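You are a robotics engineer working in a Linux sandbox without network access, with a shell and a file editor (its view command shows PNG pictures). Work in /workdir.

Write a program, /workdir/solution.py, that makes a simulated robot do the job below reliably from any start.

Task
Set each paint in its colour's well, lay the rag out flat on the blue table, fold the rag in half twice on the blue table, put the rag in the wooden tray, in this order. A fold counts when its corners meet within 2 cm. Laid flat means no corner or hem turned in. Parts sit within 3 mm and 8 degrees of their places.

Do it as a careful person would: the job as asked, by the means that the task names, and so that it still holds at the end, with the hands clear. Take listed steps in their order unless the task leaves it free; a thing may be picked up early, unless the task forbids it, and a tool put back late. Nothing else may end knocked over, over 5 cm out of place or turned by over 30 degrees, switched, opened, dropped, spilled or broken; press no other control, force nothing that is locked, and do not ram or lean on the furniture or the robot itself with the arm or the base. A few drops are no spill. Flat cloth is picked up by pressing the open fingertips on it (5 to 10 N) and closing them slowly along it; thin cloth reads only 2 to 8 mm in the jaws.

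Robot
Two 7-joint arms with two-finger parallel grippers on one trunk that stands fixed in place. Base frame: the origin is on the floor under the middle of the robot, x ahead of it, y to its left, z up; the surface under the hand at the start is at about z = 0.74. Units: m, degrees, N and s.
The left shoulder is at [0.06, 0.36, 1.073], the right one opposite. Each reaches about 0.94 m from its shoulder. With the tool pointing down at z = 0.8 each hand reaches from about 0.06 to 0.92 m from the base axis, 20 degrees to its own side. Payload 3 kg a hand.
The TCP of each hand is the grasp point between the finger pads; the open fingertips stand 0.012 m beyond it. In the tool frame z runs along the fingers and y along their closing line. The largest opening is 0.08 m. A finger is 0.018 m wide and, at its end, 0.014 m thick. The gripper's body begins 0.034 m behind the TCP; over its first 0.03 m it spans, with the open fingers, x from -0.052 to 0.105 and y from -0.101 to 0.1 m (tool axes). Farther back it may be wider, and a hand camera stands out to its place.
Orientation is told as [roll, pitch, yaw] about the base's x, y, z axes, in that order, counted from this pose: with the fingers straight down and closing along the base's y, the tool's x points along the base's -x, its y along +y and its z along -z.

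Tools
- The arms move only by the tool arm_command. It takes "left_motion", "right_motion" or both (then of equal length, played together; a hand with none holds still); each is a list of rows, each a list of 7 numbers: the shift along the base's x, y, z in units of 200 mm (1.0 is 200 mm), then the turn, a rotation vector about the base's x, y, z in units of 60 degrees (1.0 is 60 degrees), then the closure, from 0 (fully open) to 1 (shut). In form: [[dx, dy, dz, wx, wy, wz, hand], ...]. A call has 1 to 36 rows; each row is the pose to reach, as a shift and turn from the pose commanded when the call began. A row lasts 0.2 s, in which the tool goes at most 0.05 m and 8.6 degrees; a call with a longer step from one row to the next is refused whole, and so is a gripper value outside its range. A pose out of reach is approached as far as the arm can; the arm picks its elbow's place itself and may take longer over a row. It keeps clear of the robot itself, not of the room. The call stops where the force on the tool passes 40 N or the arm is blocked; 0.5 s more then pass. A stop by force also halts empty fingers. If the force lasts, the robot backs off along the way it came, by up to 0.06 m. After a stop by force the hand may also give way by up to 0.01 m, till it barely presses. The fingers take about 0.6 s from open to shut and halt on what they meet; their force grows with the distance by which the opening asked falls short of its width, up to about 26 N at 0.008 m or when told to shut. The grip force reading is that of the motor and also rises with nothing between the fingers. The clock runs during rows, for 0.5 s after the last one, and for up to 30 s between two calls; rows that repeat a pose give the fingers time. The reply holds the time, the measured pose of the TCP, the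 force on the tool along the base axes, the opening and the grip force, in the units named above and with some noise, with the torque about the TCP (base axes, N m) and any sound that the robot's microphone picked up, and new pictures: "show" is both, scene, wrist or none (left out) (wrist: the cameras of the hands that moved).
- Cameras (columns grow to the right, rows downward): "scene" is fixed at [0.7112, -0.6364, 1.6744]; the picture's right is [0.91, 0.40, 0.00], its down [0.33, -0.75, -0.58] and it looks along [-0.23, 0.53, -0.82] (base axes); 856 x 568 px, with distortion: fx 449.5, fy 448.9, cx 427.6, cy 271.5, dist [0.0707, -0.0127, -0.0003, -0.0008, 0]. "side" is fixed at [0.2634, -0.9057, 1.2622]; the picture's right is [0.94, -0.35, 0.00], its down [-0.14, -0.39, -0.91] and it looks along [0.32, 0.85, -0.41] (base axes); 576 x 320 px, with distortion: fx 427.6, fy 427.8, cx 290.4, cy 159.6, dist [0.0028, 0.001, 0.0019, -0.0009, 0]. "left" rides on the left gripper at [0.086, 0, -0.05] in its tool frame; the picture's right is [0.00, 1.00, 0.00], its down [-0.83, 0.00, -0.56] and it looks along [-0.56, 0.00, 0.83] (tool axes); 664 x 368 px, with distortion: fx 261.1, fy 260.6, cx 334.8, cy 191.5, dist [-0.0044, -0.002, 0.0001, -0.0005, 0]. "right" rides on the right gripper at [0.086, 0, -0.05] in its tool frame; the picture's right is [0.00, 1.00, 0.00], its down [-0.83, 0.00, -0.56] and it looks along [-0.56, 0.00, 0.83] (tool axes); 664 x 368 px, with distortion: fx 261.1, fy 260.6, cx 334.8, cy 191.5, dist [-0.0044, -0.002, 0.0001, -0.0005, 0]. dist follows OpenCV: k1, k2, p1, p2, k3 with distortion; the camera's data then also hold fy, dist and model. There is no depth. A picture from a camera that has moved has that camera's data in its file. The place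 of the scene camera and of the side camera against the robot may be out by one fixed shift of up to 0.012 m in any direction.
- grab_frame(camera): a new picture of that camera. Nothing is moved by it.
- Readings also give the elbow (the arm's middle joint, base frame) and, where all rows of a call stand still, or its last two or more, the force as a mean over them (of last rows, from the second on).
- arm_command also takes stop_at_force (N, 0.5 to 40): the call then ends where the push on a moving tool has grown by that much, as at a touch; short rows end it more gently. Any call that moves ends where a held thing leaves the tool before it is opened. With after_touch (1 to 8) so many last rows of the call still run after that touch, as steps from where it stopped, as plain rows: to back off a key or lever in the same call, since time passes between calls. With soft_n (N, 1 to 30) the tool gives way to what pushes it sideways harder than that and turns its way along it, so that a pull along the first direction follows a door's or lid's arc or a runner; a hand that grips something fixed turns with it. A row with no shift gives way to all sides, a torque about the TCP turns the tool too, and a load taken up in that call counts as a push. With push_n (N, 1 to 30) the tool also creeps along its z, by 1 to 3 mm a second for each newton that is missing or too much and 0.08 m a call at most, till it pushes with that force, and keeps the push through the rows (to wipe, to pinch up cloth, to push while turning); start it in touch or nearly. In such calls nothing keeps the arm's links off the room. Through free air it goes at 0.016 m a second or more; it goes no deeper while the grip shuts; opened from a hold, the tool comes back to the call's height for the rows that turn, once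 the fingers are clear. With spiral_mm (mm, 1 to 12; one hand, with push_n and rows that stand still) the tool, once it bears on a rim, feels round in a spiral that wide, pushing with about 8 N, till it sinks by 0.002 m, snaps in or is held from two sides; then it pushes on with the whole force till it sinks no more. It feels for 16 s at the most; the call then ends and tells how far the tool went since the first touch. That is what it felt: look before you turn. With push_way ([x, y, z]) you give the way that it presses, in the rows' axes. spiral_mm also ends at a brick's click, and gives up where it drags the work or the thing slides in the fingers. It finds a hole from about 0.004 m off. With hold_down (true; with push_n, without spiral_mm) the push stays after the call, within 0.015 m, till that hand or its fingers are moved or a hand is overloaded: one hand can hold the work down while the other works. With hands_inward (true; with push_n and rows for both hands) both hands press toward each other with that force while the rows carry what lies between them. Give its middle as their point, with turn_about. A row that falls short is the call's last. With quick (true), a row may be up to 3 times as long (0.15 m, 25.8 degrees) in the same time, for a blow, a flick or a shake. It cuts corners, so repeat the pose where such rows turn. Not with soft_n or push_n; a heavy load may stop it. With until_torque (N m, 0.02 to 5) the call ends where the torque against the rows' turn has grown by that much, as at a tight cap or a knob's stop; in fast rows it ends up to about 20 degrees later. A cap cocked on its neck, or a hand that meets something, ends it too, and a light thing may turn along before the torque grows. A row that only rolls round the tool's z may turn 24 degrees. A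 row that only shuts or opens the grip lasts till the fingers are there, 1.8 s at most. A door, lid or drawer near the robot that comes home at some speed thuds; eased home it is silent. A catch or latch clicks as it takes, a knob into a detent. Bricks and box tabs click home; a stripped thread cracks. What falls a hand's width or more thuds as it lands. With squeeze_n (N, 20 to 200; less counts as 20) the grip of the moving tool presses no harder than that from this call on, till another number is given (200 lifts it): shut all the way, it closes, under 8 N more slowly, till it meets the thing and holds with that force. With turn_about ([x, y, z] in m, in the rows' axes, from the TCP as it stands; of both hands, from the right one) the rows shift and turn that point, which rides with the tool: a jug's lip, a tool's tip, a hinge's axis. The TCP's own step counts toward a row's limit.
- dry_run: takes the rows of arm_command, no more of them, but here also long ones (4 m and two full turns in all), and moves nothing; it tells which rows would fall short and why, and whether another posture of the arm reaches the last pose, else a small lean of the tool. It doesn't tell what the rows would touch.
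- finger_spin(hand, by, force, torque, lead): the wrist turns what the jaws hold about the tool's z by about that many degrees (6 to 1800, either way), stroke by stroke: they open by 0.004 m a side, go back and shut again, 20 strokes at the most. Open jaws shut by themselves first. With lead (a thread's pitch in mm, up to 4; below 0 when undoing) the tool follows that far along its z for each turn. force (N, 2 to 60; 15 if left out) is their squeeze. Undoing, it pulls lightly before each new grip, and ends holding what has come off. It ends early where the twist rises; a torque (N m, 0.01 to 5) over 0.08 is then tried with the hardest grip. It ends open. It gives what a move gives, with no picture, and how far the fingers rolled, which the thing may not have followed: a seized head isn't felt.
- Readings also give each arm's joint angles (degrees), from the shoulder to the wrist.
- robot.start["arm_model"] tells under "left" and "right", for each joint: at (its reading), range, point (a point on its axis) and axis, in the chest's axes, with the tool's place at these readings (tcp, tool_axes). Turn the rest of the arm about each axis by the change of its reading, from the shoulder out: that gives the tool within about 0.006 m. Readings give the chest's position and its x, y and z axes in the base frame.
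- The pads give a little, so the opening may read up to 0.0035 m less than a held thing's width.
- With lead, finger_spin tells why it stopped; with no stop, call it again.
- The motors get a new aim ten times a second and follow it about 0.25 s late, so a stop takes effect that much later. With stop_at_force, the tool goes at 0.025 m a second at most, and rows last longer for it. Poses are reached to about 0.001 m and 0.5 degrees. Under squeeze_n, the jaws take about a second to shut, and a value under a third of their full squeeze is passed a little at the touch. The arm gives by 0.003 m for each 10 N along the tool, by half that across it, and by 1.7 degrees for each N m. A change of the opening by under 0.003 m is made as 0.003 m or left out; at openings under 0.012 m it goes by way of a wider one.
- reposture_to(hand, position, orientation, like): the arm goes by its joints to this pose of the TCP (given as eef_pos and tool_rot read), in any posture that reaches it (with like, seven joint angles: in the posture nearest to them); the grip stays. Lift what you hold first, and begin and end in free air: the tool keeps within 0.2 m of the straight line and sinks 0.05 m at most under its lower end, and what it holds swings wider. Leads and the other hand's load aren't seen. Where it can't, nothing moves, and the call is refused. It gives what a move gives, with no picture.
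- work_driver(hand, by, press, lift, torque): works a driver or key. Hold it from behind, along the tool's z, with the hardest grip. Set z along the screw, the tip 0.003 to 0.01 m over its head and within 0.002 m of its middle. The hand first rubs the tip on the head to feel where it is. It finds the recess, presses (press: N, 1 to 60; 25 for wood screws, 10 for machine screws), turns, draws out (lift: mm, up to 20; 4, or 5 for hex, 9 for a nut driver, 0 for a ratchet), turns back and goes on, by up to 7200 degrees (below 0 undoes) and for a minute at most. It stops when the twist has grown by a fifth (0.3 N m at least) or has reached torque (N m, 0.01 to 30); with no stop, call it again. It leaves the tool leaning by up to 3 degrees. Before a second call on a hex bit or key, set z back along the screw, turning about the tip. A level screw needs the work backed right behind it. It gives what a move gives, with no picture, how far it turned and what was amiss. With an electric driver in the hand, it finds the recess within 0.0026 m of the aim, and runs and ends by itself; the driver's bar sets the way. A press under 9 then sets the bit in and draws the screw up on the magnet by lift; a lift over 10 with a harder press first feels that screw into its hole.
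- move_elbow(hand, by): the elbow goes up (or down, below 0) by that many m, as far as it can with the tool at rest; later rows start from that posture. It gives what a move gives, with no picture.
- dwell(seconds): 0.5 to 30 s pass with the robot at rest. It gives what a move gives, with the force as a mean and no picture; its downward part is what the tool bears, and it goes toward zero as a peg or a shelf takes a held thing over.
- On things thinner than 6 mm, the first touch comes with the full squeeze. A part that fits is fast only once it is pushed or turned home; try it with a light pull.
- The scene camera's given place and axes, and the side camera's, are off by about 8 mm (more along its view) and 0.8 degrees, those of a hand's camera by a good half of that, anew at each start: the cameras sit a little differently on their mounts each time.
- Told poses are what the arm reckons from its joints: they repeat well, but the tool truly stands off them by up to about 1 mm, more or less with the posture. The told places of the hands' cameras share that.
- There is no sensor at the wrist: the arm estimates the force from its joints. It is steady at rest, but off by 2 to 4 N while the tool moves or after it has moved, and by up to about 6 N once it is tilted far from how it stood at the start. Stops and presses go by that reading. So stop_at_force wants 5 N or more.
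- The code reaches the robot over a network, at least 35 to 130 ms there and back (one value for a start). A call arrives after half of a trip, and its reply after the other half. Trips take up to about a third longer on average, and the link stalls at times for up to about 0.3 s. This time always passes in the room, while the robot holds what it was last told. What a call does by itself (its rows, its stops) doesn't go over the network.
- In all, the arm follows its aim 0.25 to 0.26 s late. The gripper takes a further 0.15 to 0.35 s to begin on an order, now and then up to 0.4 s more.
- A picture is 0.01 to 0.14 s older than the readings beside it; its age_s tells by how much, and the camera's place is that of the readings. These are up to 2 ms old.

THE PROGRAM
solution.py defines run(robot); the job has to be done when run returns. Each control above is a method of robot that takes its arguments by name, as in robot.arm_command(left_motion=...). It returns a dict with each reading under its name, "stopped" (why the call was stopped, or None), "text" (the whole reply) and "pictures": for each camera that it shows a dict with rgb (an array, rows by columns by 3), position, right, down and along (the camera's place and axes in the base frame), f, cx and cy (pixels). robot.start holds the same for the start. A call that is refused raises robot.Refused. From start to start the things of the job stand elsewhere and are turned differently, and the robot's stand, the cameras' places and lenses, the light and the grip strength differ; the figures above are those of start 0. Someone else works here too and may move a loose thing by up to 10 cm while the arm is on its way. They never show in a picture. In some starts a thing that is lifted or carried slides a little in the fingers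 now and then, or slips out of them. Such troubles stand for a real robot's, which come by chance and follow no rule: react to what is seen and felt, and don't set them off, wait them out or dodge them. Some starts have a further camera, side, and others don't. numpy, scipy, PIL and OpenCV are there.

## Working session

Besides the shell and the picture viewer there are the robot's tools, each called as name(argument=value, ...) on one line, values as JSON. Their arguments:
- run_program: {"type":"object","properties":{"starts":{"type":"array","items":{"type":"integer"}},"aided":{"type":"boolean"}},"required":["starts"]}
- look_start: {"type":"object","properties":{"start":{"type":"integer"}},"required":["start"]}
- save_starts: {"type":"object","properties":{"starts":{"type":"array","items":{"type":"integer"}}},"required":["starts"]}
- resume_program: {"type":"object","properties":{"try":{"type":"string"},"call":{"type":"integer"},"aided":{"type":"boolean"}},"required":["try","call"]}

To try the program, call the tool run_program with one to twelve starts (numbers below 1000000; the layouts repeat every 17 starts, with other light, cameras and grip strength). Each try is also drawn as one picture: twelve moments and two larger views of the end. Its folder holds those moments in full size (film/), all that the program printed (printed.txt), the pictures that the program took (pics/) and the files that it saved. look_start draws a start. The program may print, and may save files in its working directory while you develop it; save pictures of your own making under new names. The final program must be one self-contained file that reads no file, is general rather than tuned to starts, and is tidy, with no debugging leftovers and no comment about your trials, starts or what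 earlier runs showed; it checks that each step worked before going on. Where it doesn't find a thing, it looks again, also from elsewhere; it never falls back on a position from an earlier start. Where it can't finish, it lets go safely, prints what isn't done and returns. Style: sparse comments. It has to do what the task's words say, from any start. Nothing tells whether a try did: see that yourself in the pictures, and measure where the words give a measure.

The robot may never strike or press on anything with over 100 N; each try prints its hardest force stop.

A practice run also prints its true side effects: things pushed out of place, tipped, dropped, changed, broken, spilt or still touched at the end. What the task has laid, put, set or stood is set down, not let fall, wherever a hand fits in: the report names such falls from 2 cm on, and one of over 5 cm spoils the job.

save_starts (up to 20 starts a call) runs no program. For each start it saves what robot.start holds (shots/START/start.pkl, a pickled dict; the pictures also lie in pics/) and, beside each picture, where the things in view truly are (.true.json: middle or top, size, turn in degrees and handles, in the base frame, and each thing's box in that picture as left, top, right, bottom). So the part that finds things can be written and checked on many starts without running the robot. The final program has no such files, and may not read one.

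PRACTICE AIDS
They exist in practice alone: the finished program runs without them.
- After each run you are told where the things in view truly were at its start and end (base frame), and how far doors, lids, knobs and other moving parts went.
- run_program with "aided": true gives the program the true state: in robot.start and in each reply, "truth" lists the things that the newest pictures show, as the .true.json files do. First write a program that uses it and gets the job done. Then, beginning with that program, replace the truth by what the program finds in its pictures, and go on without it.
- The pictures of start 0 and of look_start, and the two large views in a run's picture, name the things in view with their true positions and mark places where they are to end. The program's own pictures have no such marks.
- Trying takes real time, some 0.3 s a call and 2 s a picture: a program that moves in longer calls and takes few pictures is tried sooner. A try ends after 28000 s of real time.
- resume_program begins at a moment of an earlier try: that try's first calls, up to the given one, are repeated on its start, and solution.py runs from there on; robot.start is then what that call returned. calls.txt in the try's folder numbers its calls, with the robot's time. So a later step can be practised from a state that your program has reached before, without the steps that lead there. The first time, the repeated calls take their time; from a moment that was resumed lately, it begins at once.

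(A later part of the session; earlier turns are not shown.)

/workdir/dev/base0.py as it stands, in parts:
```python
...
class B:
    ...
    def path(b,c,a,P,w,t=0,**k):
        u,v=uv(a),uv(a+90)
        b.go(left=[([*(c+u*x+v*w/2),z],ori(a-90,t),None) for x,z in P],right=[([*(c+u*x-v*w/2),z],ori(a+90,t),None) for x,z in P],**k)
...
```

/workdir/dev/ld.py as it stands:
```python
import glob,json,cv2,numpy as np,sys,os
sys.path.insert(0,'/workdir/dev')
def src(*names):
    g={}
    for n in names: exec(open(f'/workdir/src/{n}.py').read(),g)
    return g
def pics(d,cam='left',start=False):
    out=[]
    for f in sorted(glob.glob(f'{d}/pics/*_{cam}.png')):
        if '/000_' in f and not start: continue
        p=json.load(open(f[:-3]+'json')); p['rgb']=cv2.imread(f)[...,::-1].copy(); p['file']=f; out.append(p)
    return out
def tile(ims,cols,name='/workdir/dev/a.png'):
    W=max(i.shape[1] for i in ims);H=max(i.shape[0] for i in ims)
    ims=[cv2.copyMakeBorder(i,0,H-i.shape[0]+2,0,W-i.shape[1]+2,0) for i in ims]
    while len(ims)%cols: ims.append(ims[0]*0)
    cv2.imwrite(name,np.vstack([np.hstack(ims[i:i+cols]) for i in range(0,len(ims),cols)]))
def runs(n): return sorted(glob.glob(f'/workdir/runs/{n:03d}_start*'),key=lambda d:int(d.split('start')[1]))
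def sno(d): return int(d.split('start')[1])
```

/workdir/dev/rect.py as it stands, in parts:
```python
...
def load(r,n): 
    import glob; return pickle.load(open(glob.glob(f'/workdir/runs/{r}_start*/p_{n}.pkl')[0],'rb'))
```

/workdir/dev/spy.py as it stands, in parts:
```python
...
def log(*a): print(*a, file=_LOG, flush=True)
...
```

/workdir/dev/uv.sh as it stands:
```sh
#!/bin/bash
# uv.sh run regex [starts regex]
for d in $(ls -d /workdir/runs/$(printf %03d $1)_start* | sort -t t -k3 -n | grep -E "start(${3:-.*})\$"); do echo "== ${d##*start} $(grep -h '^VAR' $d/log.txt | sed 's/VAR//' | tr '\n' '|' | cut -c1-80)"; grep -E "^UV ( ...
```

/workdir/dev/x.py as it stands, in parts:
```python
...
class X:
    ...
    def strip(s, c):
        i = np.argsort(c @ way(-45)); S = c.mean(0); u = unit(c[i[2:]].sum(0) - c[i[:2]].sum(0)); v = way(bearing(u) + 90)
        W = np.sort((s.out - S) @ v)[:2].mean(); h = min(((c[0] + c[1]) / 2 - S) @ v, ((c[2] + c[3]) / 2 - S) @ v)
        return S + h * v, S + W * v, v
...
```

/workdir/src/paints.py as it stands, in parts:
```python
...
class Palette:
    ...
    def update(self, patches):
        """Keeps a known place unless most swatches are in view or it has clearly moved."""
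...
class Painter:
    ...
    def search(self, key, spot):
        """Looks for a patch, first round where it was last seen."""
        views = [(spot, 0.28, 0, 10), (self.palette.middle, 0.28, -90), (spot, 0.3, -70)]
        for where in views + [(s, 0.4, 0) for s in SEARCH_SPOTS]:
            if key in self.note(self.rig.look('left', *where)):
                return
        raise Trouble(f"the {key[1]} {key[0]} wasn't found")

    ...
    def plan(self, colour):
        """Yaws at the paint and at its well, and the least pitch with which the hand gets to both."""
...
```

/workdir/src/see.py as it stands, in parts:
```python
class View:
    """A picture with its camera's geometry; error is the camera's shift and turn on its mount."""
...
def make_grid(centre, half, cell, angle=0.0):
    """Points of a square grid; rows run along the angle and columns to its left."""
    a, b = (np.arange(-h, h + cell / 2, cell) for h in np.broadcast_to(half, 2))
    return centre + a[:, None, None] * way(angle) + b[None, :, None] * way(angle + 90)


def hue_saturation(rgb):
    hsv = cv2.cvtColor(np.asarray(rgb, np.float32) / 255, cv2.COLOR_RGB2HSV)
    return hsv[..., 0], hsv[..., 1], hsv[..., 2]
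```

View /workdir/dev/a.png

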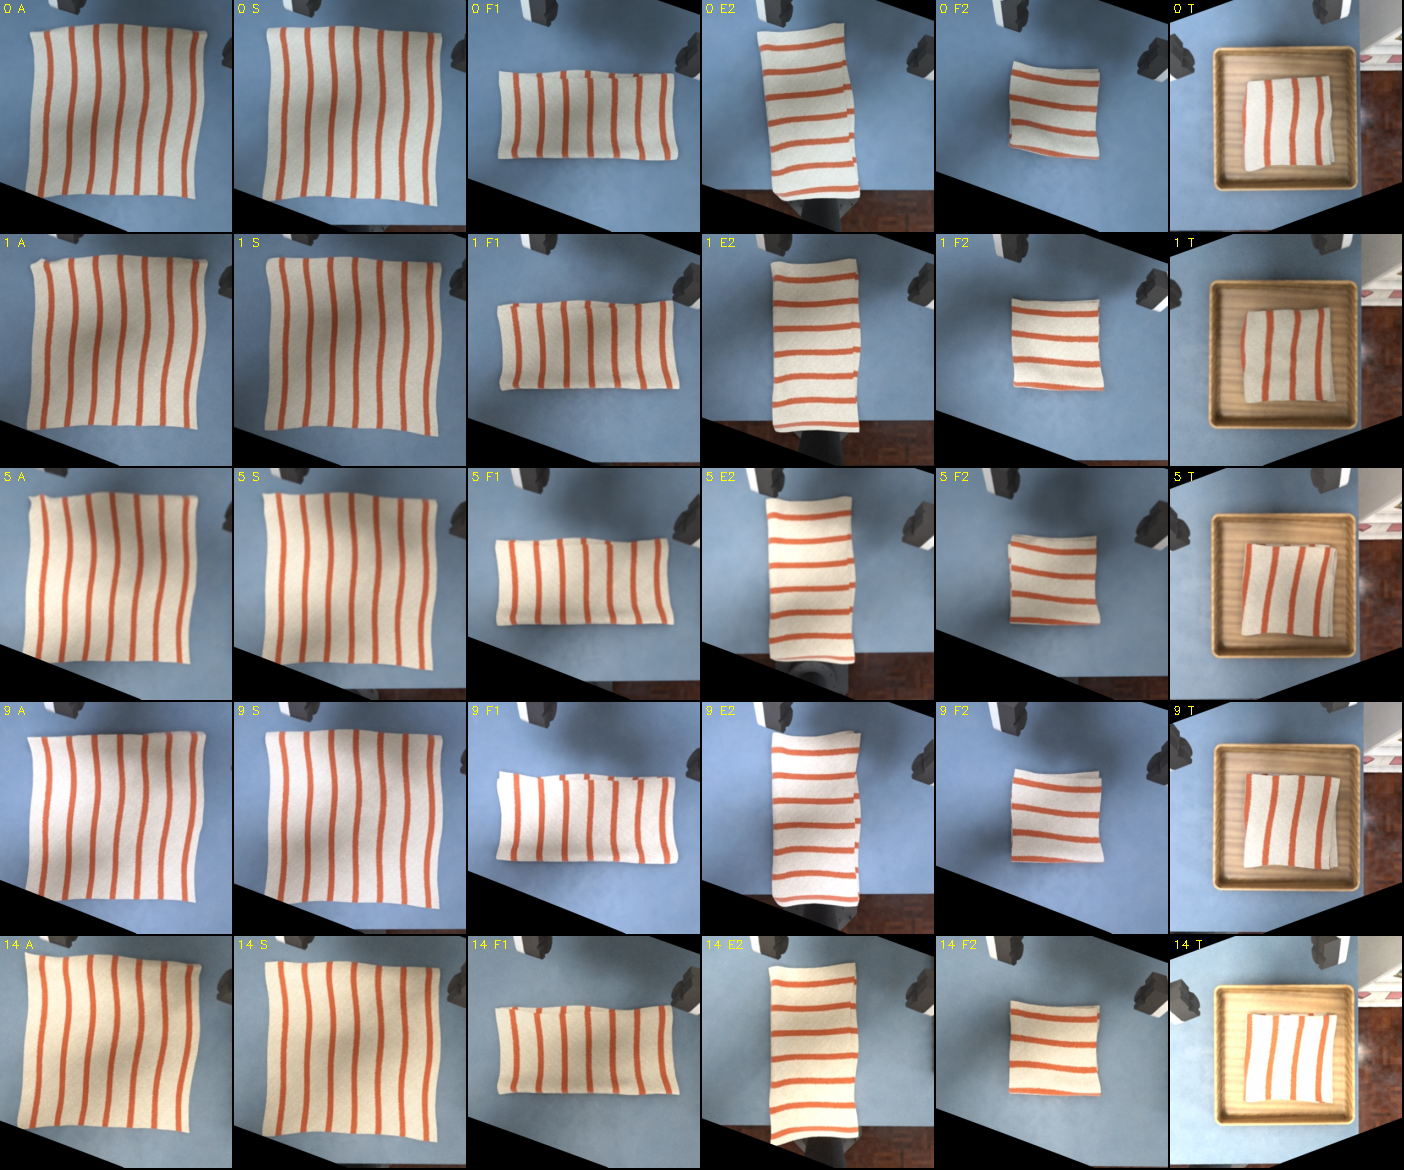

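```bash
cd /workdir && for s in 23 40; do echo == $s; grep -n -B9 -A6 'STOP.*40' runs/054_start$s/log.txt | cut -c1-210 | head -40; done; cat runs/054_start23/printed.txt | tail -5
```

```text
== 23
151-    TEXT right hand out of reach, approached as far as the arm can: row 1
152-#64 t=91.0 (2s) 4 
153-    l [0.3864, 0.1463, 0.7758] [-0.2, -0.1, -90.1] F=[0.7, 0.1, -0.4] gap=0.0 gf=30.7 q=[29, 17, 3, 156, -6, 8, -53]
154-    r [0.6518, -0.1459, 0.7753] [0.1, 0.1, 90.0] F=[1.1, 1.3, 1.3] gap=0.0 gf=30.3 q=[10, 40, 10, 107, -11, 33, -63]
155-#65 t=92.8 (3s) 1 stop_at_force=6
156-    l [0.3856, 0.146, 0.7546] [-0.1, 0.2, -90.1] F=[-2.1, 1.2, 0.0] gap=0.0 gf=30.7 q=[31, 21, 1, 154, -7, 5, -52]
157-    STOP stopped in row 1 (left hand): the force on the tool changed by as much as was asked; the commanded pose now lies on the row's line, as far along as the tool got
158-#66 t=93.4 (1s) 1 stop_at_force=6
159-    r [0.6517, -0.1459, 0.7755] [0.1, 0.0, 90.0] F=[1.4, 1.1, 0.6] gap=0.0 gf=30.6 q=[10, 40, 10, 107, -11, 33, -63]
160:    STOP stopped in row 1 (left hand): the force on the tool passed its limit at 40 N (the readings are from after the stop); the commanded pose is now the measured one
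161-#67 t=94.4 (2s) 2 push_n=4
162-    l [0.3864, 0.1458, 0.7541] [0.1, 0.2, -90.0] F=[-2.0, 2.6, 5.9] gap=0.0 gf=30.4 q=[31, 21, 1, 154, -7, 4, -52]
163-    r [0.6518, -0.1459, 0.7724] [0.1, 0.0, 90.0] F=[2.2, 0.9, 0.8] gap=0.0 gf=30.7 q=[10, 41, 9, 107, -11, 33, -63]
164-#68 t=96.2 (4s) 6 push_n=4
165-    l [0.3833, 0.1497, 0.754] [0.2, 0.1, -90.0] F=[0.9, 0.1, 2.5] gap=0.0 gf=30.7 q=[31, 21, 1, 155, -7, 4, -52]
166-    r [0.6565, -0.1508, 0.7666] [0.1, 0.0, 90.0] F=[0.9, 1.6, 1.2] gap=0.0 gf=30.2 q=[10, 42, 9, 106, -12, 33, -63]
== 40
193-#81 t=111.8 (3s) 1 stop_at_force=6
194-    l [0.4122, 0.1437, 0.7538] [0.0, 0.0, -90.0] F=[0.2, 0.8, 2.6] gap=0.0 gf=16.7 q=[33, 23, -1, 150, 2, 7, -60]
195-    STOP stopped in row 1 (left hand): the force on the tool changed by as much as was asked; the commanded pose now lies on the row's line, as far along as the tool got
196-#82 t=113.6 (4s) 1 stop_at_force=6
197-    r [0.4076, -0.1401, 0.7548] [-0.2, 0.0, 89.7] F=[-2.3, -0.3, 0.2] gap=0.0 gf=17.2 q=[23, 23, 6, 150, -18, 7, -44]
198-    STOP stopped in row 1 (right hand): the force on the tool changed by as much as was asked; the commanded pose now lies on the row's line, as far along as the tool got
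199-#83 t=114.2 (2s) 2 push_n=4
200-    l [0.4122, 0.1437, 0.7539] [0.0, 0.0, -90.0] F=[-0.4, 0.3, 2.5] gap=0.0 gf=16.6 q=[33, 23, -1, 150, 2, 7, -60]
201-    r [0.4082, -0.1397, 0.7542] [-0.2, -0.1, 89.7] F=[-1.0, 0.1, 0.7] gap=0.0 gf=17.3 q=[23, 23, 6, 150, -18, 7, -44]
202:    STOP stopped in row 1 (right hand): the force on the tool passed its limit at 40 N (the readings are from after the stop); the commanded pose is now the measured one
203-#84 t=116.8 (7s) 10 push_n=4
204-    l [0.2668, 0.1436, 0.754] [0.0, 0.0, -90.0] F=[1.9, 0.7, 4.0] gap=0.0 gf=15.9 q=[46, 17, 2, 169, 6, -6, -48]
205-    r [0.268, -0.1397, 0.7541] [-0.3, -0.1, 89.7] F=[-0.2, -2.1, 15.3] gap=0.0 gf=17.6 q=[49, 17, -6, 168, -18, -6, -30]
206-#85 t=118.1 (4s) 4 
207-    l [0.2665, 0.1437, 0.8127] [0.0, 0.0, -90.0] F=[0.4, 1.4, 1.7] gap=0.0 gf=16.0 q=[52, -1, -6, 173, -1, 8, -43]
208-    r [0.2673, -0.1399, 0.812] [-0.1, -0.2, 89.7] F=[0.4, 0.5, -2.1] gap=0.0 gf=17.5 q=[28, 0, 18, 173, 0, 7, -43]
```

```bash
cd /workdir && sed -n 60,70p runs/054_start23/calls.txt | cut -c1-250; grep -c 'STOP.*40 N' runs/05[24]_start*/log.txt | grep -v ':0'; for f in $(grep -l 'STOP.*40 N' runs/04*_start*/log.txt runs/05[0-3]_start*/log.txt); do echo $f; grep -B3 'STOP.*40 N' $f | cut -c1-170 | head -8; done 2>/dev/null | head -70
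```

```text
60 85.7 s arm_command
61 87.8 s arm_command
62 88.7 s move_elbow
63 89.6 s move_elbow
64 91.0 s arm_command
65 92.8 s arm_command
66 93.4 s arm_command
67 94.4 s arm_command
68 96.2 s arm_command
69 96.2 s grab_frame
70 97.6 s arm_command
runs/052_start12/log.txt:1
runs/052_start16/log.txt:1
runs/052_start4/log.txt:1
runs/052_start8/log.txt:1
runs/054_start23/log.txt:1
runs/054_start40/log.txt:1
runs/042_start176/log.txt
#113 t=150.7 (9s) 18 
    l [0.6093, 0.0367, 0.863] [15.6, -13.4, -93.7] F=[-0.1, 2.1, 1.4] gap=0.0023 gf=23.0 q=[-6, 33, 33, 120, -38, 15, -36]
    r [0.6111, -0.043, 0.8559] [-15.3, -12.0, 92.9] F=[3.3, -1.5, -0.7] gap=0.0108 gf=23.5 q=[11, 30, 17, 121, -16, 12, -51]
    STOP stopped in row 11 (right hand): the force on the tool passed its limit at 40 N (the readings are from after the stop) (hand on the other arm); the commanded pose
runs/045_start176/log.txt
#111 t=148.2 (9s) 10 
    l [0.4853, 0.0238, 0.9909] [-33.3, -9.8, -74.3] F=[-0.7, 3.1, 0.5] gap=0.0018 gf=22.6 q=[-38, 45, 78, 114, -12, 69, -31]
    r [0.5155, -0.0481, 1.004] [32.8, -13.5, 91.4] F=[5.0, -1.2, 0.4] gap=0.0 gf=0.2 q=[-6, 23, 37, 103, 13, 82, -69]
    STOP stopped in row 8 (left hand): the force on the tool passed its limit at 40 N (the readings are from after the stop) (hand on the other arm); the commanded pose i
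runs/046_start142/log.txt
#135 pic right
#136 t=183.5 (8s) 8 push_n=6
    r [0.5931, 0.0406, 0.7523] [-0.1, 0.0, -12.0] F=[-0.4, -1.8, 1.4] gap=0.0456 gf=0.1 q=[34, 48, 3, 97, -4, 36, 51]
    STOP stopped in row 4 (right hand): the force on the tool passed its limit at 40 N (the readings are from after the stop); the commanded pose is now the measured one
#137 pic right
#138 t=184.9 (5s) 2 push_n=6 squeeze_n=26
    r [0.5929, 0.043, 0.7524] [0.0, 0.0, -12.1] F=[-1.5, 0.1, 1.0] gap=0.0187 gf=0.5 q=[34, 48, 3, 96, -4, 36, 51]
    STOP stopped in row 1 (right hand): the force on the tool passed its limit at 40 N (the readings are from after the stop); the commanded pose is now the measured one
runs/049_start13/log.txt
    r [0.6316, -0.3938, 0.9996] [0.4, 0.0, 134.6] F=[0.0, 0.2, -1.2] gap=0.0046 gf=19.7 q=[-12, 9, 9, 118, -2, 53, -136]
#150 t=205.1 (27s) 24 
    r [0.4992, -0.5269, 0.7895] [-33.8, 0.1, 135.1] F=[-6.3, -2.9, -6.1] gap=0.0046 gf=19.6 q=[-86, 39, 55, 146, 22, 6, -197]
    STOP stopped in row 24 (right hand): the force on the tool passed its limit at 40 N (the readings are from after the stop); the commanded pose is now the measured one
runs/049_start30/log.txt
    r [0.6309, -0.394, 0.9994] [0.0, 0.0, 135.0] F=[-0.1, 2.4, -2.2] gap=0.0043 gf=26.0 q=[-17, 9, 14, 119, -3, 53, -137]
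#150 t=196.4 (26s) 24 
    r [0.5, -0.525, 0.791] [-33.8, -0.2, 135.3] F=[2.0, 2.1, -0.5] gap=0.0043 gf=25.8 q=[-84, 38, 55, 145, 29, 8, -202]
    STOP stopped in row 24 (right hand): the force on the tool passed its limit at 40 N (the readings are from after the stop); the commanded pose is now the measured one
runs/052_start12/log.txt
#157 t=226.9 (6s) 2 squeeze_n=26
    l [0.4379, 0.0787, 0.7544] [44.4, -8.6, -98.4] F=[1.1, -1.1, 3.4] gap=0.0033 gf=27.2 q=[26, 28, 12, 140, -150, 36, 87]
    r [0.4365, -0.0461, 0.7518] [-44.1, -8.8, 98.7] F=[3.3, 1.1, 1.3] gap=0.0027 gf=31.8 q=[28, 30, 13, 137, -145, 35, 84]
    STOP stopped in row 1 (right hand): the force on the tool passed its limit at 40 N (the readings are from after the stop); the commanded pose is now the measured one
runs/052_start16/log.txt
#103 t=148.3 (4s) 2 squeeze_n=26
    l [0.3961, 0.1717, 0.7584] [44.8, -0.3, -90.1] F=[1.6, 0.3, 2.0] gap=0.002 gf=35.4 q=[38, 20, -2, 153, -141, 39, 86]
    r [0.3961, -0.1214, 0.7588] [-44.9, -0.2, 90.0] F=[-1.2, 2.5, -2.9] gap=0.002 gf=35.8 q=[36, 22, 5, 149, -132, 40, 80]
    STOP stopped in row 1 (left hand): the force on the tool passed its limit at 40 N (the readings are from after the stop); the commanded pose is now the measured one
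runs/052_start4/log.txt
    r [0.4277, 0.0201, 0.8115] [-45.3, 0.2, 89.9] F=[-0.4, -1.2, -0.7] gap=0.0655 gf=0.0 q=[50, 24, 1, 133, -103, 35, 57]
#196 t=286.4 (6s) 7 
    r [0.4561, 0.0201, 0.7454] [-44.6, 0.2, 89.8] F=[1.2, -0.5, -1.4] gap=0.0655 gf=0.0 q=[50, 36, -1, 124, -110, 34, 63]
    STOP stopped in row 7 (right hand): the force on the tool passed its limit at 40 N (the readings are from after the stop); the commanded pose is now the measured one
runs/052_start8/log.txt
#149 t=207.7 (8s) 2 squeeze_n=26
    l [0.344, 0.0572, 0.758] [44.9, -8.8, -98.5] F=[1.2, 2.6, 2.2] gap=0.0029 gf=43.9 q=[51, 23, 1, 149, -139, 39, 94]
    r [0.344, -0.0685, 0.7586] [-45.4, -8.9, 98.1] F=[-0.2, 0.0, 1.4] gap=0.0027 gf=36.6 q=[52, 22, 0, 151, -140, 40, 96]
    STOP stopped in row 1 (right hand): the force on the tool passed its limit at 40 N (the readings are from after the stop); the commanded pose is now the measured one
runs/053_start10/log.txt
    r [0.5555, -0.2988, 0.8095] [-45.0, 0.2, 90.2] F=[0.7, 0.1, 0.1] gap=0.0205 gf=0.1 q=[-15, 22, 20, 137, -162, 25, 70]
#23 t=50.5 (1s) 2 stop_at_force=8
    r [0.5547, -0.2995, 0.7811] [-44.9, 0.2, 90.2] F=[1.6, -0.2, 0.4] gap=0.0205 gf=0.1 q=[-15, 26, 19, 136, -163, 28, 70]
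    STOP stopped in row 2 (right hand): the force on the tool passed its limit at 40 N (the readings are from after the stop); the commanded pose is now the measured one
--
    r [0.5554, -0.3004, 0.8099] [-45.1, 0.3, 90.3] F=[1.3, -1.5, -0.7] gap=0.0 gf=14.2 q=[-16, 22, 20, 138, -162, 25, 70]
#25 t=54.1 (2s) 2 stop_at_force=8
    r [0.555, -0.3002, 0.7817] [-44.9, -0.2, 89.7] F=[-0.7, -0.4, 0.0] gap=0.0006 gf=0.0 q=[-16, 27, 20, 136, -163, 28, 71]
```

```bash
cd /workdir/dev && cat > off.py <<'E'
import re,sys,glob,numpy as np
from ld import *
names=sys.argv[2].split(',')
for nm in names:
    print(nm); rows=[]
    for n in sys.argv[1].split(','):
        for d in runs(int(n)):
            L=[l for l in open(d+'/log.txt') if l.startswith('UV '+nm+' ')]
            if not L: continue
            l=L[-1]; u,v,z=[np.array(x.split(),float) for x in re.findall(r'\[([^\]]*)\]',l)[:3]]; mx=int(re.search(r'max (\d+)',l)[1])
            if nm.startswith('F1'): r=np.r_[u[0]-u[3],u[1]-u[2],v[0]-v[3],v[1]-v[2],z[0],z[1]]
            else: r=np.r_[u[:3]-u[3],v[:3]-v[3],z[:3]-z[3],mx]
            if len(sys.argv)>3: print('  ',n,sno(d),r.astype(int))
            if np.abs(r).max()<40: rows.append(r)
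    rows=np.array(rows); print('  n',len(rows),'mean',rows.mean(0).round(1),'\n       sd  ',rows.std(0).round(1))
E
python off.py 52 F1,F2; python off.py 54 F1,F2,T v; ./uv.sh 52 'E1|F1aim|F1' '2|3' 
```

```text
F1
  n 12 mean [0.1 6.  4.  2.2 9.8 1.4] 
       sd   [4.4 4.9 2.5 4.9 5.  0.5]
F2
  n 11 mean [ 3.2  5.5  0.7 -0.3 -3.4  1.8  5.1  8.6 11.9 13.5] 
       sd   [2.9 2.9 2.6 3.1 3.6 2.1 3.4 3.6 0.9 2.1]
F1
   54 0 [ 5 -1 -1 -4  7  2]
   54 1 [-2  4  6 -1  4  2]
   54 5 [ 2  6  0 -2  5  1]
   54 9 [11 -1 -8 -7 10  1]
   54 13 [17  6 -5 -4 12  1]
   54 14 [-3  8  2  1 11  1]
   54 15 [1 5 3 2 9 1]
   54 18 [15  8 -1 -3 17  1]
  n 8 mean [ 5.8  4.4 -0.5 -2.2  9.4  1.2] 
       sd   [7.2 3.4 4.2 2.7 3.9 0.4]
F2
   54 0 [-2  7 -2 -5 -4 -4  4  6 13 13]
   54 1 [ 5 12  5  1 -1  3  3  8 12 14]
   54 5 [ 0  6 -4 -4 -9 -7  1  8 12 14]
   54 9 [ -6   6  -9 -11  -8 -11   3   6  11  17]
   54 13 [ -5   5  -7 -16 -13 -12  10  13  12  19]
   54 14 [ 3  5 -1  2 -5  2  1  5 12 12]
   54 15 [  2  11   5  -1 -10  -9   1   5  10  15]
   54 18 [ -1   8  -5 -22 -14 -10  10   9  11  24]
  n 8 mean [-0.5  7.5 -2.2 -7.  -8.  -6.   4.1  7.5 11.6 16. ] 
       sd   [3.6 2.5 4.8 8.  4.2 5.4 3.6 2.5 0.9 3.7]
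T
   54 0 [-7 -6 -8  0 -3  6  3  5 12 15]
   54 1 [ -3  -3  -1 -12 -15  -9  15  21  20  25]
   54 5 [-4 -9 -7 -3 -4  8  1  7 13 16]
   54 9 [-13 -10 -12   4  -3  13   3   5  11  20]
   54 13 [-20 -19 -15   5   2  16   6   8  13  25]
   54 14 [-1 -8 -2 -5 -4  3  2  5 13 13]
   54 15 [ -3 -13 -13  -4  -4   3   2   6  13  18]
   54 18 [ -25  -21  -18 -173 -183 -169  -11   -9   -4  184]
  n 7 mean [-7.3 -9.7 -8.3 -2.1 -4.4  5.7  4.6  8.1 13.6 18.9] 
       sd   [6.3 4.8 5.  5.4 4.7 7.5 4.5 5.4 2.7 4.4]
== 2  True 0|
E1 u [-29 -32 287 286] v [128 -190 -189 126] z [-8 1 1 14] max 448 top 14 gap 002 0.0
N F1 depth [26. 27.]
F1aim u [-49 -49 205 207] v [126 -188 -191 120] z [129 131 1 13] max 425 top 131 gap 019 019
F1aim u [161 158 206 207] v [122 -189 -192 120] z [83 84 1 13] max 327 top 84 gap 019 019
F1 u [212 209 207 209] v [124 -195 -191 122] z [9 2 1 7] max 319 top 16 gap 398 398
N F2 depth [27. 27.]
== 3  False 1|
E1 u [-28 -31 288 288] v [161 -157 -160 162] z [-11 3 1 1] max 451 top 6 gap 007 0.0
N F1 depth [27. 27.]
F1aim u [-12 -12 246 247] v [158 -155 -161 158] z [128 129 1 1] max 429 top 129 gap 0.002 0.002
F1aim u [200 199 246 247] v [159 -159 -161 158] z [82 82 1 1] max 333 top 82 gap 0.002 0.002
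F1 u [249 253 248 248] v [162 -156 -161 158] z [9 1 1 1] max 323 top 15 gap 399 399
N F2 depth [25. 25.]
```

```bash
cd /workdir/dev && ls ../runs/032_start0/pics | grep png; ls -d ../runs/032_* | tr '\n' ' '; ls ../shots | tr '\n' ' '; python - <<'E'
from ld import *
import pickle
g=src('core','see')
ims=[]
for s in (0,2,4,6,8,16):
    st=pickle.load(open(f'/workdir/shots/{s}/start.pkl','rb'))
    im=st['pictures']['scene']['rgb'][...,::-1].copy(); ims.append(cv2.resize(im,None,fx=.62,fy=.62,interpolation=cv2.INTER_AREA))
tile(ims,3)
E
```

```text
000_left.png
000_right.png
000_scene.png
000_side.png
002_left.png
003_scene.png
005_left.png
008_left.png
010_left.png
013_left.png
015_left.png
018_left.png
020_left.png
../runs/032_start0 ../runs/032_start1 ../runs/032_start11 ../runs/032_start12 ../runs/032_start13 ../runs/032_start15 ../runs/032_start2 ../runs/032_start3 ../runs/032_start4 ../runs/032_start6 ../runs/032_start7 ../runs/032_start9 0 1 10 11 12 13 14 15 16 2 3 4 5 6 7 8 9 
```

View /workdir/dev/a.png

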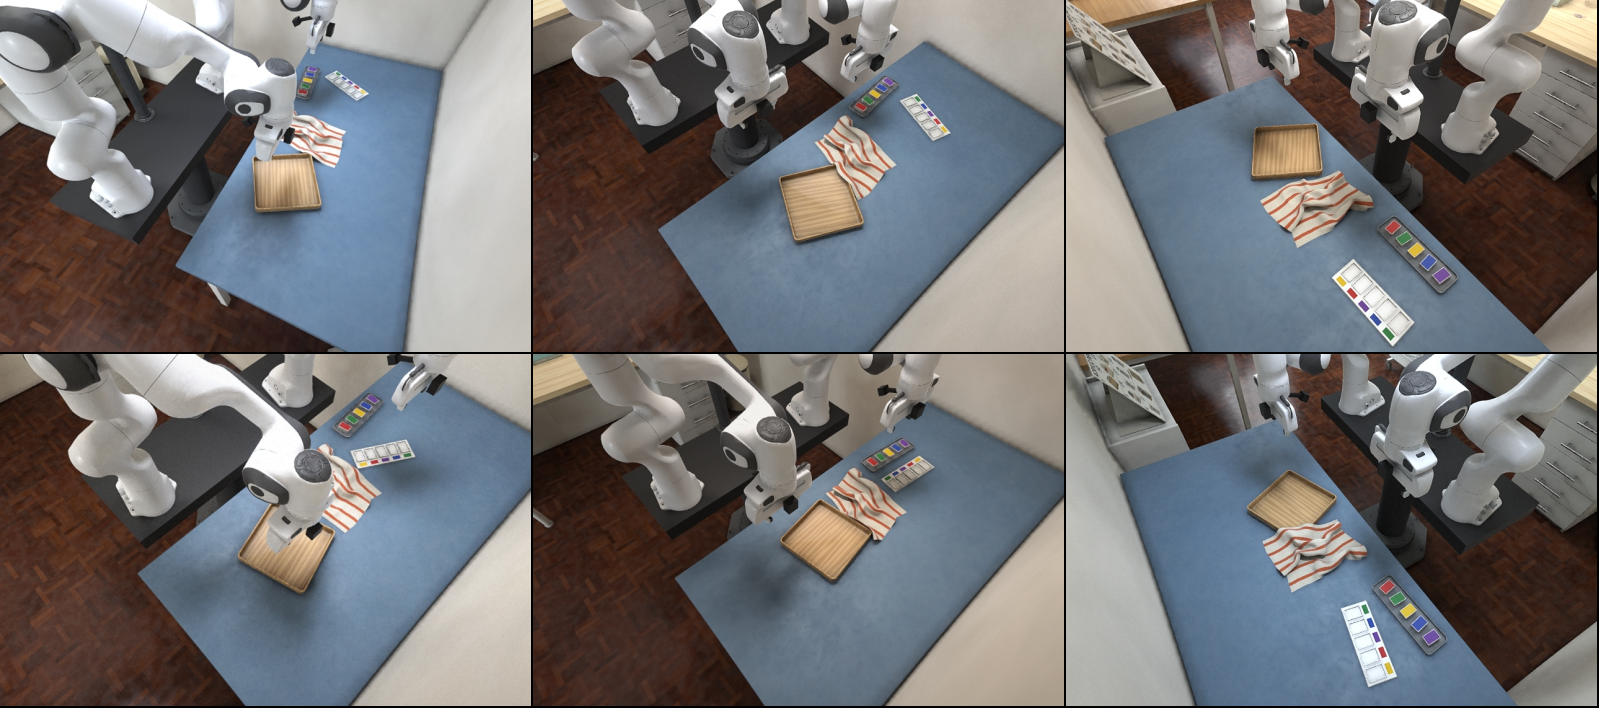

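```bash
cd /workdir/dev && python - <<'E'
from ld import *
ims=[]
for s in (0,2,6,12):
    P=pics(f'/workdir/runs/032_start{s}')
    for p in P[:3]: ims.append(cv2.resize(p['rgb'][...,::-1],None,fx=.75,fy=.75,interpolation=cv2.INTER_AREA)); print(s,np.round(p['position'],2),np.round(p['along'],2))
tile(ims,3)
E
```

```text
0 [0.5  0.45 1.19] [ 0.14 -0.   -0.99]
0 [0.5  0.   1.19] [ 0.14  0.   -0.99]
0 [0.57 0.56 1.02] [ 0.01  0.   -1.  ]
2 [0.5  0.45 1.19] [ 0.15 -0.   -0.99]
2 [ 0.5  -0.    1.19] [ 0.14  0.   -0.99]
2 [0.72 0.4  1.02] [ 0.32  0.02 -0.95]
6 [0.5  0.45 1.19] [ 0.15  0.   -0.99]
6 [ 0.5  -0.    1.19] [ 0.14 -0.   -0.99]
6 [0.45 0.41 1.02] [ 0. -0. -1.]
12 [0.5  0.45 1.19] [ 0.14  0.   -0.99]
12 [ 0.5  -0.    1.19] [ 0.14  0.   -0.99]
12 [0.64 0.55 1.02] [ 0.  0. -1.]
```

View /workdir/dev/a.png

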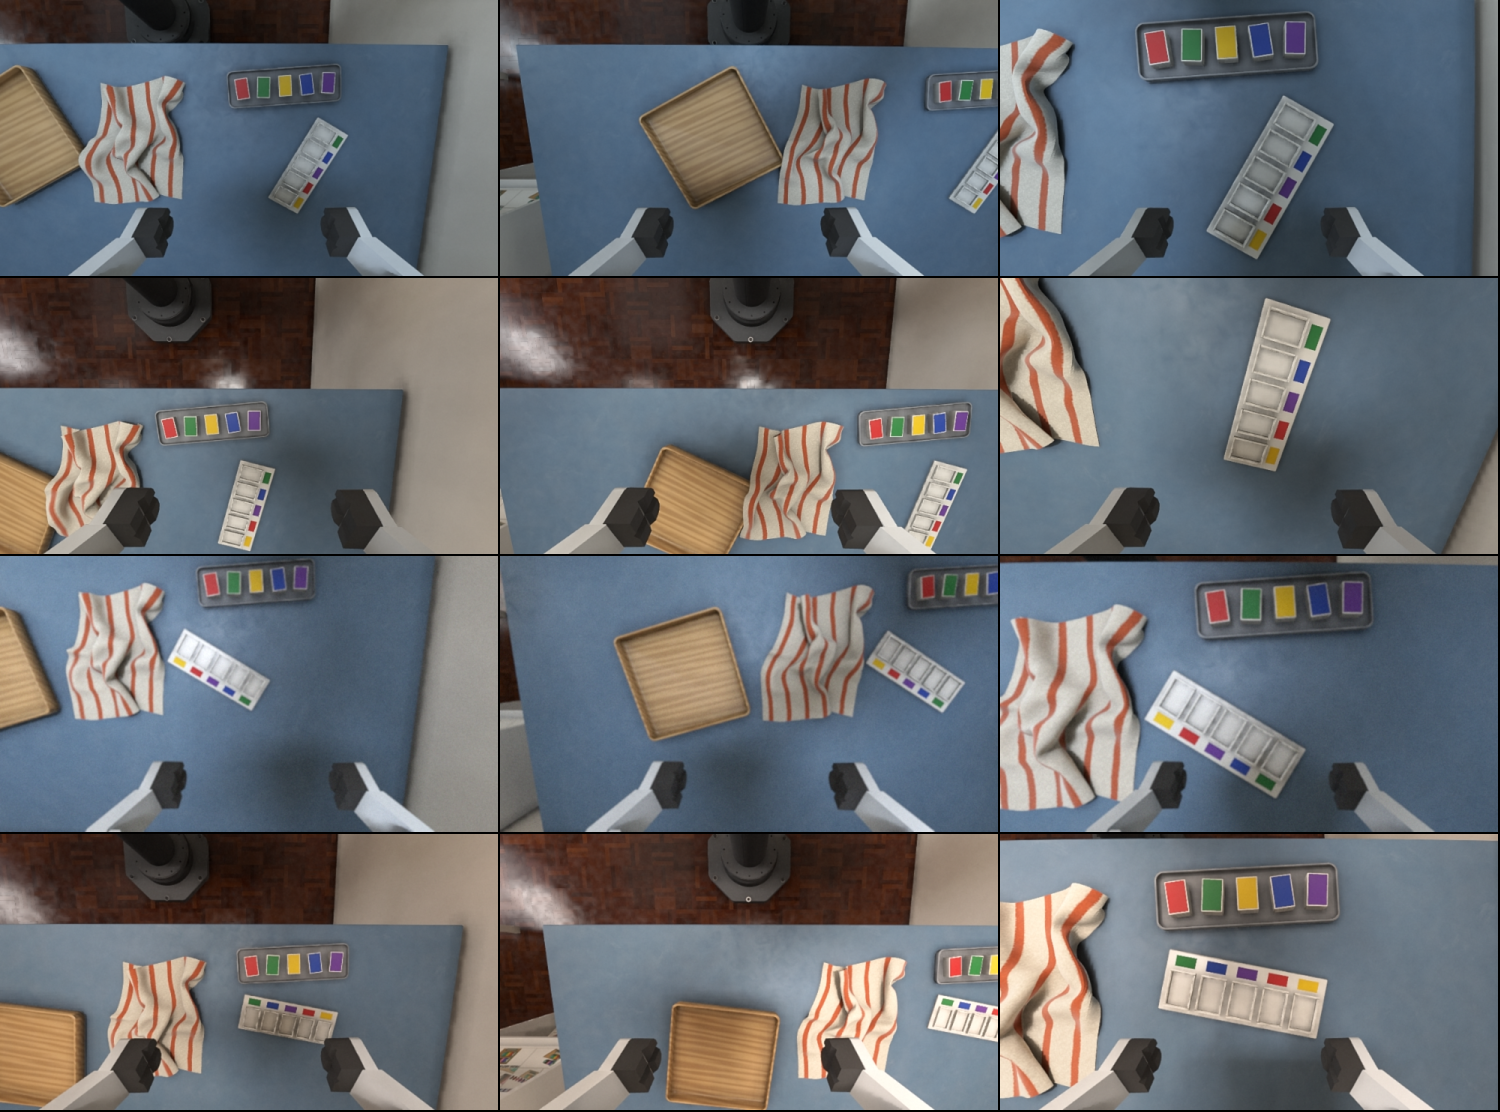

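```bash
cd /workdir/dev && cat > mv.py <<'E'
from ld import *
seen={}
for d in sorted(glob.glob('/workdir/runs/0[345]*_start*')):
    fs=sorted(glob.glob(d+'/truth_*.json'),key=lambda f:int(f.split('_')[-1][:-5]))
    if len(fs)<2: continue
    prev={}
    for f in fs:
        for i,t in enumerate(json.load(open(f))):
            nm=t['name']
            if nm in('rag','blue table') or 'paint' in nm and 'tin' not in nm and 'tray' not in nm: continue
            p=np.array(t.get('top',t.get('middle',[0,0,0]))[:2]); k=nm
            if k in prev and np.linalg.norm(p-prev[k])>0.015 and not (nm=='cloth tray' and p[1]<-0.2 and abs(t['yaw']%90-45)>40): seen.setdefault((sno(d),nm),[]).append((d[14:17],f.split('_')[-1][:-5],np.round(p-prev[k],3).tolist()))
            prev[k]=p
for k,v in sorted(seen.items()): print(k,v[:2])
print({t['name'] for t in json.load(open(fs[0]))})
E
python mv.py | cut -c1-200 | tail -40
```

```text
{'paint pan', 'rag', 'enamel palette', 'blue table', 'cloth tray', 'wooden tray', 'grey paint tray'}
```

```bash
cd /workdir/dev && python - <<'E'
from ld import *
for s in (0,4):
  for t in json.load(open(f'/workdir/runs/052_start{s}/truth_1.json')):
    if t['name']!='paint pan': print(s,{k:v for k,v in t.items() if k not in('box',)})
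E
grep -h -i -E 'moved|someone' ../runs/03[34]_start*/printed.txt ../runs/03[34]_start*/log.txt | sort | uniq -c | head; python - <<'E'
import glob,json,numpy as np
for d in sorted(glob.glob('/workdir/runs/03[34]_start*')):
    fs=sorted(glob.glob(d+'/truth_*.json'),key=lambda f:int(f.split('_')[-1][:-5]))
    L=[l.strip() for l in open(d+'/log.txt') if l.startswith('pan ')]
    print(d[14:],len(fs),len(L),[l.split()[1] for l in L])
E
```

```text
0 {'name': 'enamel palette', 'centre': [0.623, 0.586, 0.745], 'size': [0.224, 0.084, 0.01], 'yaw': 150.0, 'tilt': 0, 'foot_top_z': [0.74, 0.75]}
0 {'name': 'rag', 'centre': [0.567, 0.194, 0.751], 'corners': [[0.43, 0.12, 0.744], [0.711, 0.072, 0.741], [0.704, 0.285, 0.741], [0.431, 0.308, 0.744]], 'top_z': 0.783, 'own_corners': [[0.426, 0.294, 0.741], [0.43, 0.12, 0.744], [0.711, 0.072, 0.741], [0.704, 0.285, 0.741]], 'lies_open': 0.58}
0 {'name': 'blue table', 'top': [0.695, 0.19, 0.74], 'size': [1.38, 0.68], 'yaw': 90.0}
0 {'name': 'cloth tray', 'top': [0.554, -0.078, 0.745], 'size': [0.23, 0.23], 'yaw': -62.0}
0 {'name': 'wooden tray', 'centre': [0.554, -0.078, 0.755], 'size': [0.24, 0.24, 0.03], 'yaw': -62.0, 'tilt': 0, 'foot_top_z': [0.74, 0.77]}
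0 {'name': 'grey paint tray', 'centre': [0.438, 0.526, 0.745], 'size': [0.25, 0.08, 0.011], 'yaw': -86.0, 'tilt': 0, 'foot_top_z': [0.74, 0.751]}
4 {'name': 'enamel palette', 'centre': [0.721, 0.623, 0.745], 'size': [0.224, 0.084, 0.01], 'yaw': 96.0, 'tilt': 0, 'foot_top_z': [0.74, 0.75]}
4 {'name': 'rag', 'centre': [0.667, 0.294, 0.75], 'corners': [[0.529, 0.22, 0.744], [0.814, 0.173, 0.741], [0.804, 0.385, 0.741], [0.531, 0.408, 0.742]], 'top_z': 0.783, 'own_corners': [[0.526, 0.394, 0.741], [0.529, 0.22, 0.744], [0.814, 0.173, 0.741], [0.804, 0.385, 0.741]], 'lies_open': 0.59}
4 {'name': 'blue table', 'top': [0.795, 0.29, 0.74], 'size': [1.38, 0.68], 'yaw': 90.0}
4 {'name': 'cloth tray', 'top': [0.633, 0.043, 0.745], 'size': [0.23, 0.23], 'yaw': -120.0}
4 {'name': 'wooden tray', 'centre': [0.633, 0.043, 0.755], 'size': [0.24, 0.24, 0.03], 'yaw': -120.0, 'tilt': 0, 'foot_top_z': [0.74, 0.77]}
4 {'name': 'grey paint tray', 'centre': [0.531, 0.595, 0.745], 'size': [0.25, 0.08, 0.011], 'yaw': -88.0, 'tilt': 0, 'foot_top_z': [0.74, 0.751]}
033_start0 21 5 ['red', 'yellow', 'green', 'blue', 'purple']
033_start1 21 5 ['red', 'yellow', 'green', 'blue', 'purple']
033_start11 21 5 ['red', 'yellow', 'green', 'blue', 'purple']
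033_start12 21 5 ['red', 'yellow', 'green', 'blue', 'purple']
033_start2 21 5 ['red', 'yellow', 'green', 'blue', 'purple']
033_start3 59 6 ['red', 'yellow', 'green', 'blue', 'purple', 'green']
033_start4 22 5 ['red', 'yellow', 'green', 'blue', 'purple']
033_start5 21 5 ['red', 'yellow', 'green', 'blue', 'purple']
033_start6 31 6 ['red', 'yellow', 'green', 'blue', 'purple', 'purple']
033_start7 23 5 ['red', 'yellow', 'green', 'blue', 'purple']
033_start8 21 5 ['red', 'yellow', 'green', 'blue', 'purple']
033_start9 21 5 ['red', 'yellow', 'green', 'blue', 'purple']
034_start0 29 5 ['red', 'yellow', 'green', 'blue', 'purple']
034_start10 29 5 ['red', 'yellow', 'green', 'blue', 'purple']
034_start13 29 5 ['red', 'yellow', 'green', 'blue', 'purple']
034_start14 29 5 ['red', 'yellow', 'green', 'blue', 'purple']
034_start15 29 5 ['red', 'yellow', 'green', 'blue', 'purple']
034_start16 33 5 ['red', 'yellow', 'green', 'blue', 'purple']
034_start2 29 5 ['red', 'yellow', 'green', 'blue', 'purple']
034_start3 228 25 ['red', 'yellow', 'green', 'blue', 'purple', 'red', 'green', 'blue', 'purple', 'red', 'green', 'blue', 'purple', 'red', 'green', 'blue', 'purple', 'red', 'green', 'blue', 'purple', 'red', 'green', 'blue', 'purple']
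034_start6 31 5 ['red', 'yellow', 'green', 'blue', 'purple']
034_start8 40 6 ['red', 'yellow', 'green', 'blue', 'purple', 'green']
```

```bash
cd /workdir/dev && cat > col.py <<'E'
from ld import *
g=src('core','see'); globals().update(g)
def hsv(c): h,s,v=hue_saturation(np.array(c,np.float32)[None,None]); return '%3d %.2f %.2f'%(h[0,0],s[0,0],v[0,0])
def stat(v,tray,rag):
    T=v.plan(make_grid(tray,0.075,0.002),0.745)[0].reshape(-1,3).astype(float); R=v.plan(make_grid(rag,0.06,0.002),0.75)[0].reshape(-1,3).astype(float)
    w=(R[:,0]-R[:,2])/R[:,0]; cream=np.median(R[w<np.percentile(w,50)],0); stripe=np.median(R[w>np.percentile(w,90)],0)
    P=v.rgb.reshape(-1,3).astype(float); h,s,_=hue_saturation(v.rgb); m=((abs(h-210)<15)&(s>.1)).ravel(); k=P[m,0]/P[m,2]
    wood=np.median(T,0); r=lambda c:'%.2f %.2f'%(c[1]/c[0],c[2]/c[0])
    return f'table R/B {np.percentile(k,[2,50,98]).round(2)} R {np.median(P[m,0]):.0f} | cream R {cream[0]:.0f} {r(cream)} | stripe {r(stripe)} | wood {r(wood)} | norm stripe {r(stripe/cream)} wood {r(wood/cream)} table {r(np.median(P[m],0)/cream)}'
for d in runs(32):
    v=View(pics(d)[1]); t={a['name']:a for a in json.load(open(f'/workdir/shots/{sno(d)}/pics/000_scene.true.json'))} if os.path.exists(f'/workdir/shots/{sno(d)}/pics/000_scene.true.json') else None
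    if t is None:
        f=glob.glob(f'/workdir/**/*scene.true.json',recursive=True); print(f[:3]); break
    print(sno(d),stat(v,np.array(t['wooden tray']['centre'][:2]),np.array(t['rag']['centre'][:2])-[0.05,0]))
E
python col.py
```

```text
Traceback (most recent call last):
  File "/workdir/dev/col.py", line 11, in <module>
    v=View(pics(d)[1]); t={a['name']:a for a in json.load(open(f'/workdir/shots/{sno(d)}/pics/000_scene.true.json'))} if os.path.exists(f'/workdir/shots/{sno(d)}/pics/000_scene.true.json') else None
                           ~^^^^^^^^
TypeError: string indices must be integers, not 'str'
```

```bash
cd /workdir/dev && python -c "
import json;d=json.load(open('/workdir/shots/0/pics/000_scene.true.json'));print(type(d),list(d)[:5])"; cat >> ld.py <<'E'
def truth0(s):
    d=json.load(open(f'/workdir/shots/{s%17}/pics/000_scene.true.json')); d=[v for v in d.values() if isinstance(v,list) and v and isinstance(v[0],dict)][0]
    return {a['name']:a for a in d}
E
sed -i 's/; t={a.*$/; t=truth0(sno(d))/' col.py; python col.py
```

```text
<class 'dict'> ['time_s', 'things']
0 table R/B [0.59 0.63 0.89] R 74 | cream R 133 1.00 0.96 | stripe 0.53 0.38 | wood 0.87 0.68 | norm stripe 0.53 0.39 wood 0.87 0.70 table 1.31 1.68
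1 table R/B [0.65 0.69 0.79] R 80 | cream R 135 0.95 0.87 | stripe 0.50 0.34 | wood 0.84 0.66 | norm stripe 0.53 0.40 wood 0.89 0.76 table 1.31 1.70
2 table R/B [0.73 0.76 0.84] R 102 | cream R 185 0.92 0.82 | stripe 0.49 0.32 | wood 0.78 0.52 | norm stripe 0.53 0.39 wood 0.84 0.63 table 1.26 1.61
3 table R/B [0.63 0.67 0.85] R 106 | cream R 231 1.00 0.97 | stripe 0.56 0.43 | wood 0.80 0.56 | norm stripe 0.56 0.44 wood 0.80 0.58 table 1.25 1.51
4 table R/B [0.66 0.7  0.82] R 96 | cream R 209 0.98 0.91 | stripe 0.56 0.41 | wood 0.84 0.61 | norm stripe 0.57 0.45 wood 0.86 0.67 table 1.24 1.56
6 table R/B [0.63 0.68 0.79] R 84 | cream R 167 0.98 0.93 | stripe 0.54 0.40 | wood 0.84 0.65 | norm stripe 0.55 0.43 wood 0.86 0.70 table 1.27 1.62
7 table R/B [0.71 0.76 0.85] R 78 | cream R 139 0.90 0.80 | stripe 0.49 0.34 | wood 0.77 0.54 | norm stripe 0.54 0.42 wood 0.85 0.68 table 1.28 1.67
9 table R/B [0.63 0.67 0.77] R 93 | cream R 188 0.96 0.94 | stripe 0.52 0.39 | wood 0.80 0.61 | norm stripe 0.55 0.41 wood 0.84 0.65 table 1.26 1.59
11 table R/B [0.69 0.72 0.83] R 84 | cream R 150 0.97 0.84 | stripe 0.50 0.31 | wood 0.83 0.59 | norm stripe 0.52 0.37 wood 0.86 0.71 table 1.27 1.66
12 table R/B [0.79 0.83 0.88] R 124 | cream R 254 0.93 0.81 | stripe 0.50 0.33 | wood 0.73 0.47 | norm stripe 0.54 0.40 wood 0.79 0.57 table 1.19 1.46
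13 table R/B [0.72 0.76 0.83] R 83 | cream R 149 0.93 0.80 | stripe 0.51 0.34 | wood 0.78 0.52 | norm stripe 0.55 0.43 wood 0.84 0.65 table 1.29 1.67
15 table R/B [0.65 0.69 0.78] R 95 | cream R 191 0.94 0.91 | stripe 0.50 0.36 | wood 0.78 0.57 | norm stripe 0.53 0.40 wood 0.82 0.63 table 1.26 1.59
```

```bash
cd /workdir/dev && cat > mv.py <<'E'
from ld import *
st=set()
for d in sorted(glob.glob('/workdir/runs/0[345]*_start*')):
    fs=sorted(glob.glob(d+'/truth_*.json'),key=lambda f:int(f.split('_')[-1][:-5]))
    prev={}; st.add(sno(d))
    for f in fs:
        T=json.load(open(f)); pans=[t for t in T if t['name']=='paint pan']
        for t in T:
            if t['name']=='rag' and 'own_corners' in t:
                c=np.array(t['own_corners'])[:,:2]
                if 'rag' in prev and t['lies_open']<0.7 and np.ptp(c,axis=0).min()>0.15:
                    m=np.linalg.norm(c-prev['rag'],axis=1)
                    if m.min()>0.012 and np.abs(np.linalg.norm(c-c.mean(0),axis=1)-np.linalg.norm(prev['rag']-prev['rag'].mean(0),axis=1)).max()<0.004: print(d[14:],f.split('_')[-1],'rag',np.round(m,3))
                prev['rag']=c
            elif t['name'] in('enamel palette','grey paint tray'):
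                p=np.array(t['centre'][:2])
                if t['name'] in prev and np.linalg.norm(p-prev[t['name']])>0.008: print(d[14:],f.split('_')[-1],t['name'],p-prev[t['name']])
                prev[t['name']]=p
print(sorted(st))
E
python mv.py | tail -20; grep -h -E 'pic|^pan|^over' ../runs/034_start16/log.txt | awk '{print $1,$2}' | tr '\n' ' ' | cut -c1-900
```

```text
046_start108 84.json rag [0.08  0.046 0.079 0.081]
046_start125 84.json rag [0.084 0.052 0.079 0.08 ]
046_start142 84.json rag [0.083 0.056 0.076 0.076]
046_start159 84.json rag [0.098 0.055 0.071 0.098]
046_start176 84.json rag [0.067 0.042 0.059 0.065]
046_start193 84.json rag [0.073 0.052 0.072 0.069]
046_start23 84.json rag [0.085 0.05  0.078 0.079]
046_start40 84.json rag [0.099 0.06  0.071 0.063]
046_start57 84.json rag [0.09  0.051 0.072 0.086]
046_start6 84.json rag [0.089 0.053 0.075 0.081]
046_start74 84.json rag [0.08  0.04  0.065 0.085]
046_start91 84.json rag [0.077 0.056 0.068 0.072]
049_start0 84.json rag [0.058 0.055 0.076 0.069]
049_start11 98.json rag [0.075 0.045 0.069 0.072]
049_start13 84.json rag [0.075 0.038 0.066 0.049]
049_start24 98.json rag [0.075 0.057 0.065 0.068]
049_start28 98.json rag [0.07  0.049 0.064 0.068]
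049_start30 84.json rag [0.09  0.063 0.074 0.086]
049_start7 98.json rag [0.088 0.057 0.074 0.079]
[0, 1, 2, 3, 4, 5, 6, 7, 8, 9, 10, 11, 12, 13, 14, 15, 16, 17, 18, 23, 24, 27, 28, 30, 31, 40, 44, 57, 61, 74, 78, 91, 95, 108, 125, 142, 146, 159, 163, 176, 180, 193]
#3 pic #5 pic #7 pic #9 pic #11 pic #13 pic #15 pic #17 pic pan red #23 pic over [0.0006 #28 pic #30 pic #32 pic pan yellow #38 pic over [0.0012] #43 pic #45 pic #47 pic pan green #53 pic over [0.0005 #59 pic #61 pic #63 pic pan blue #69 pic over [0.0005 #75 pic #77 pic #79 pic pan purple #85 pic over [0.0007 #91 pic #93 pic #95 pic #97 pic #99 pic #101 pic #103 pic #104 pic 
```

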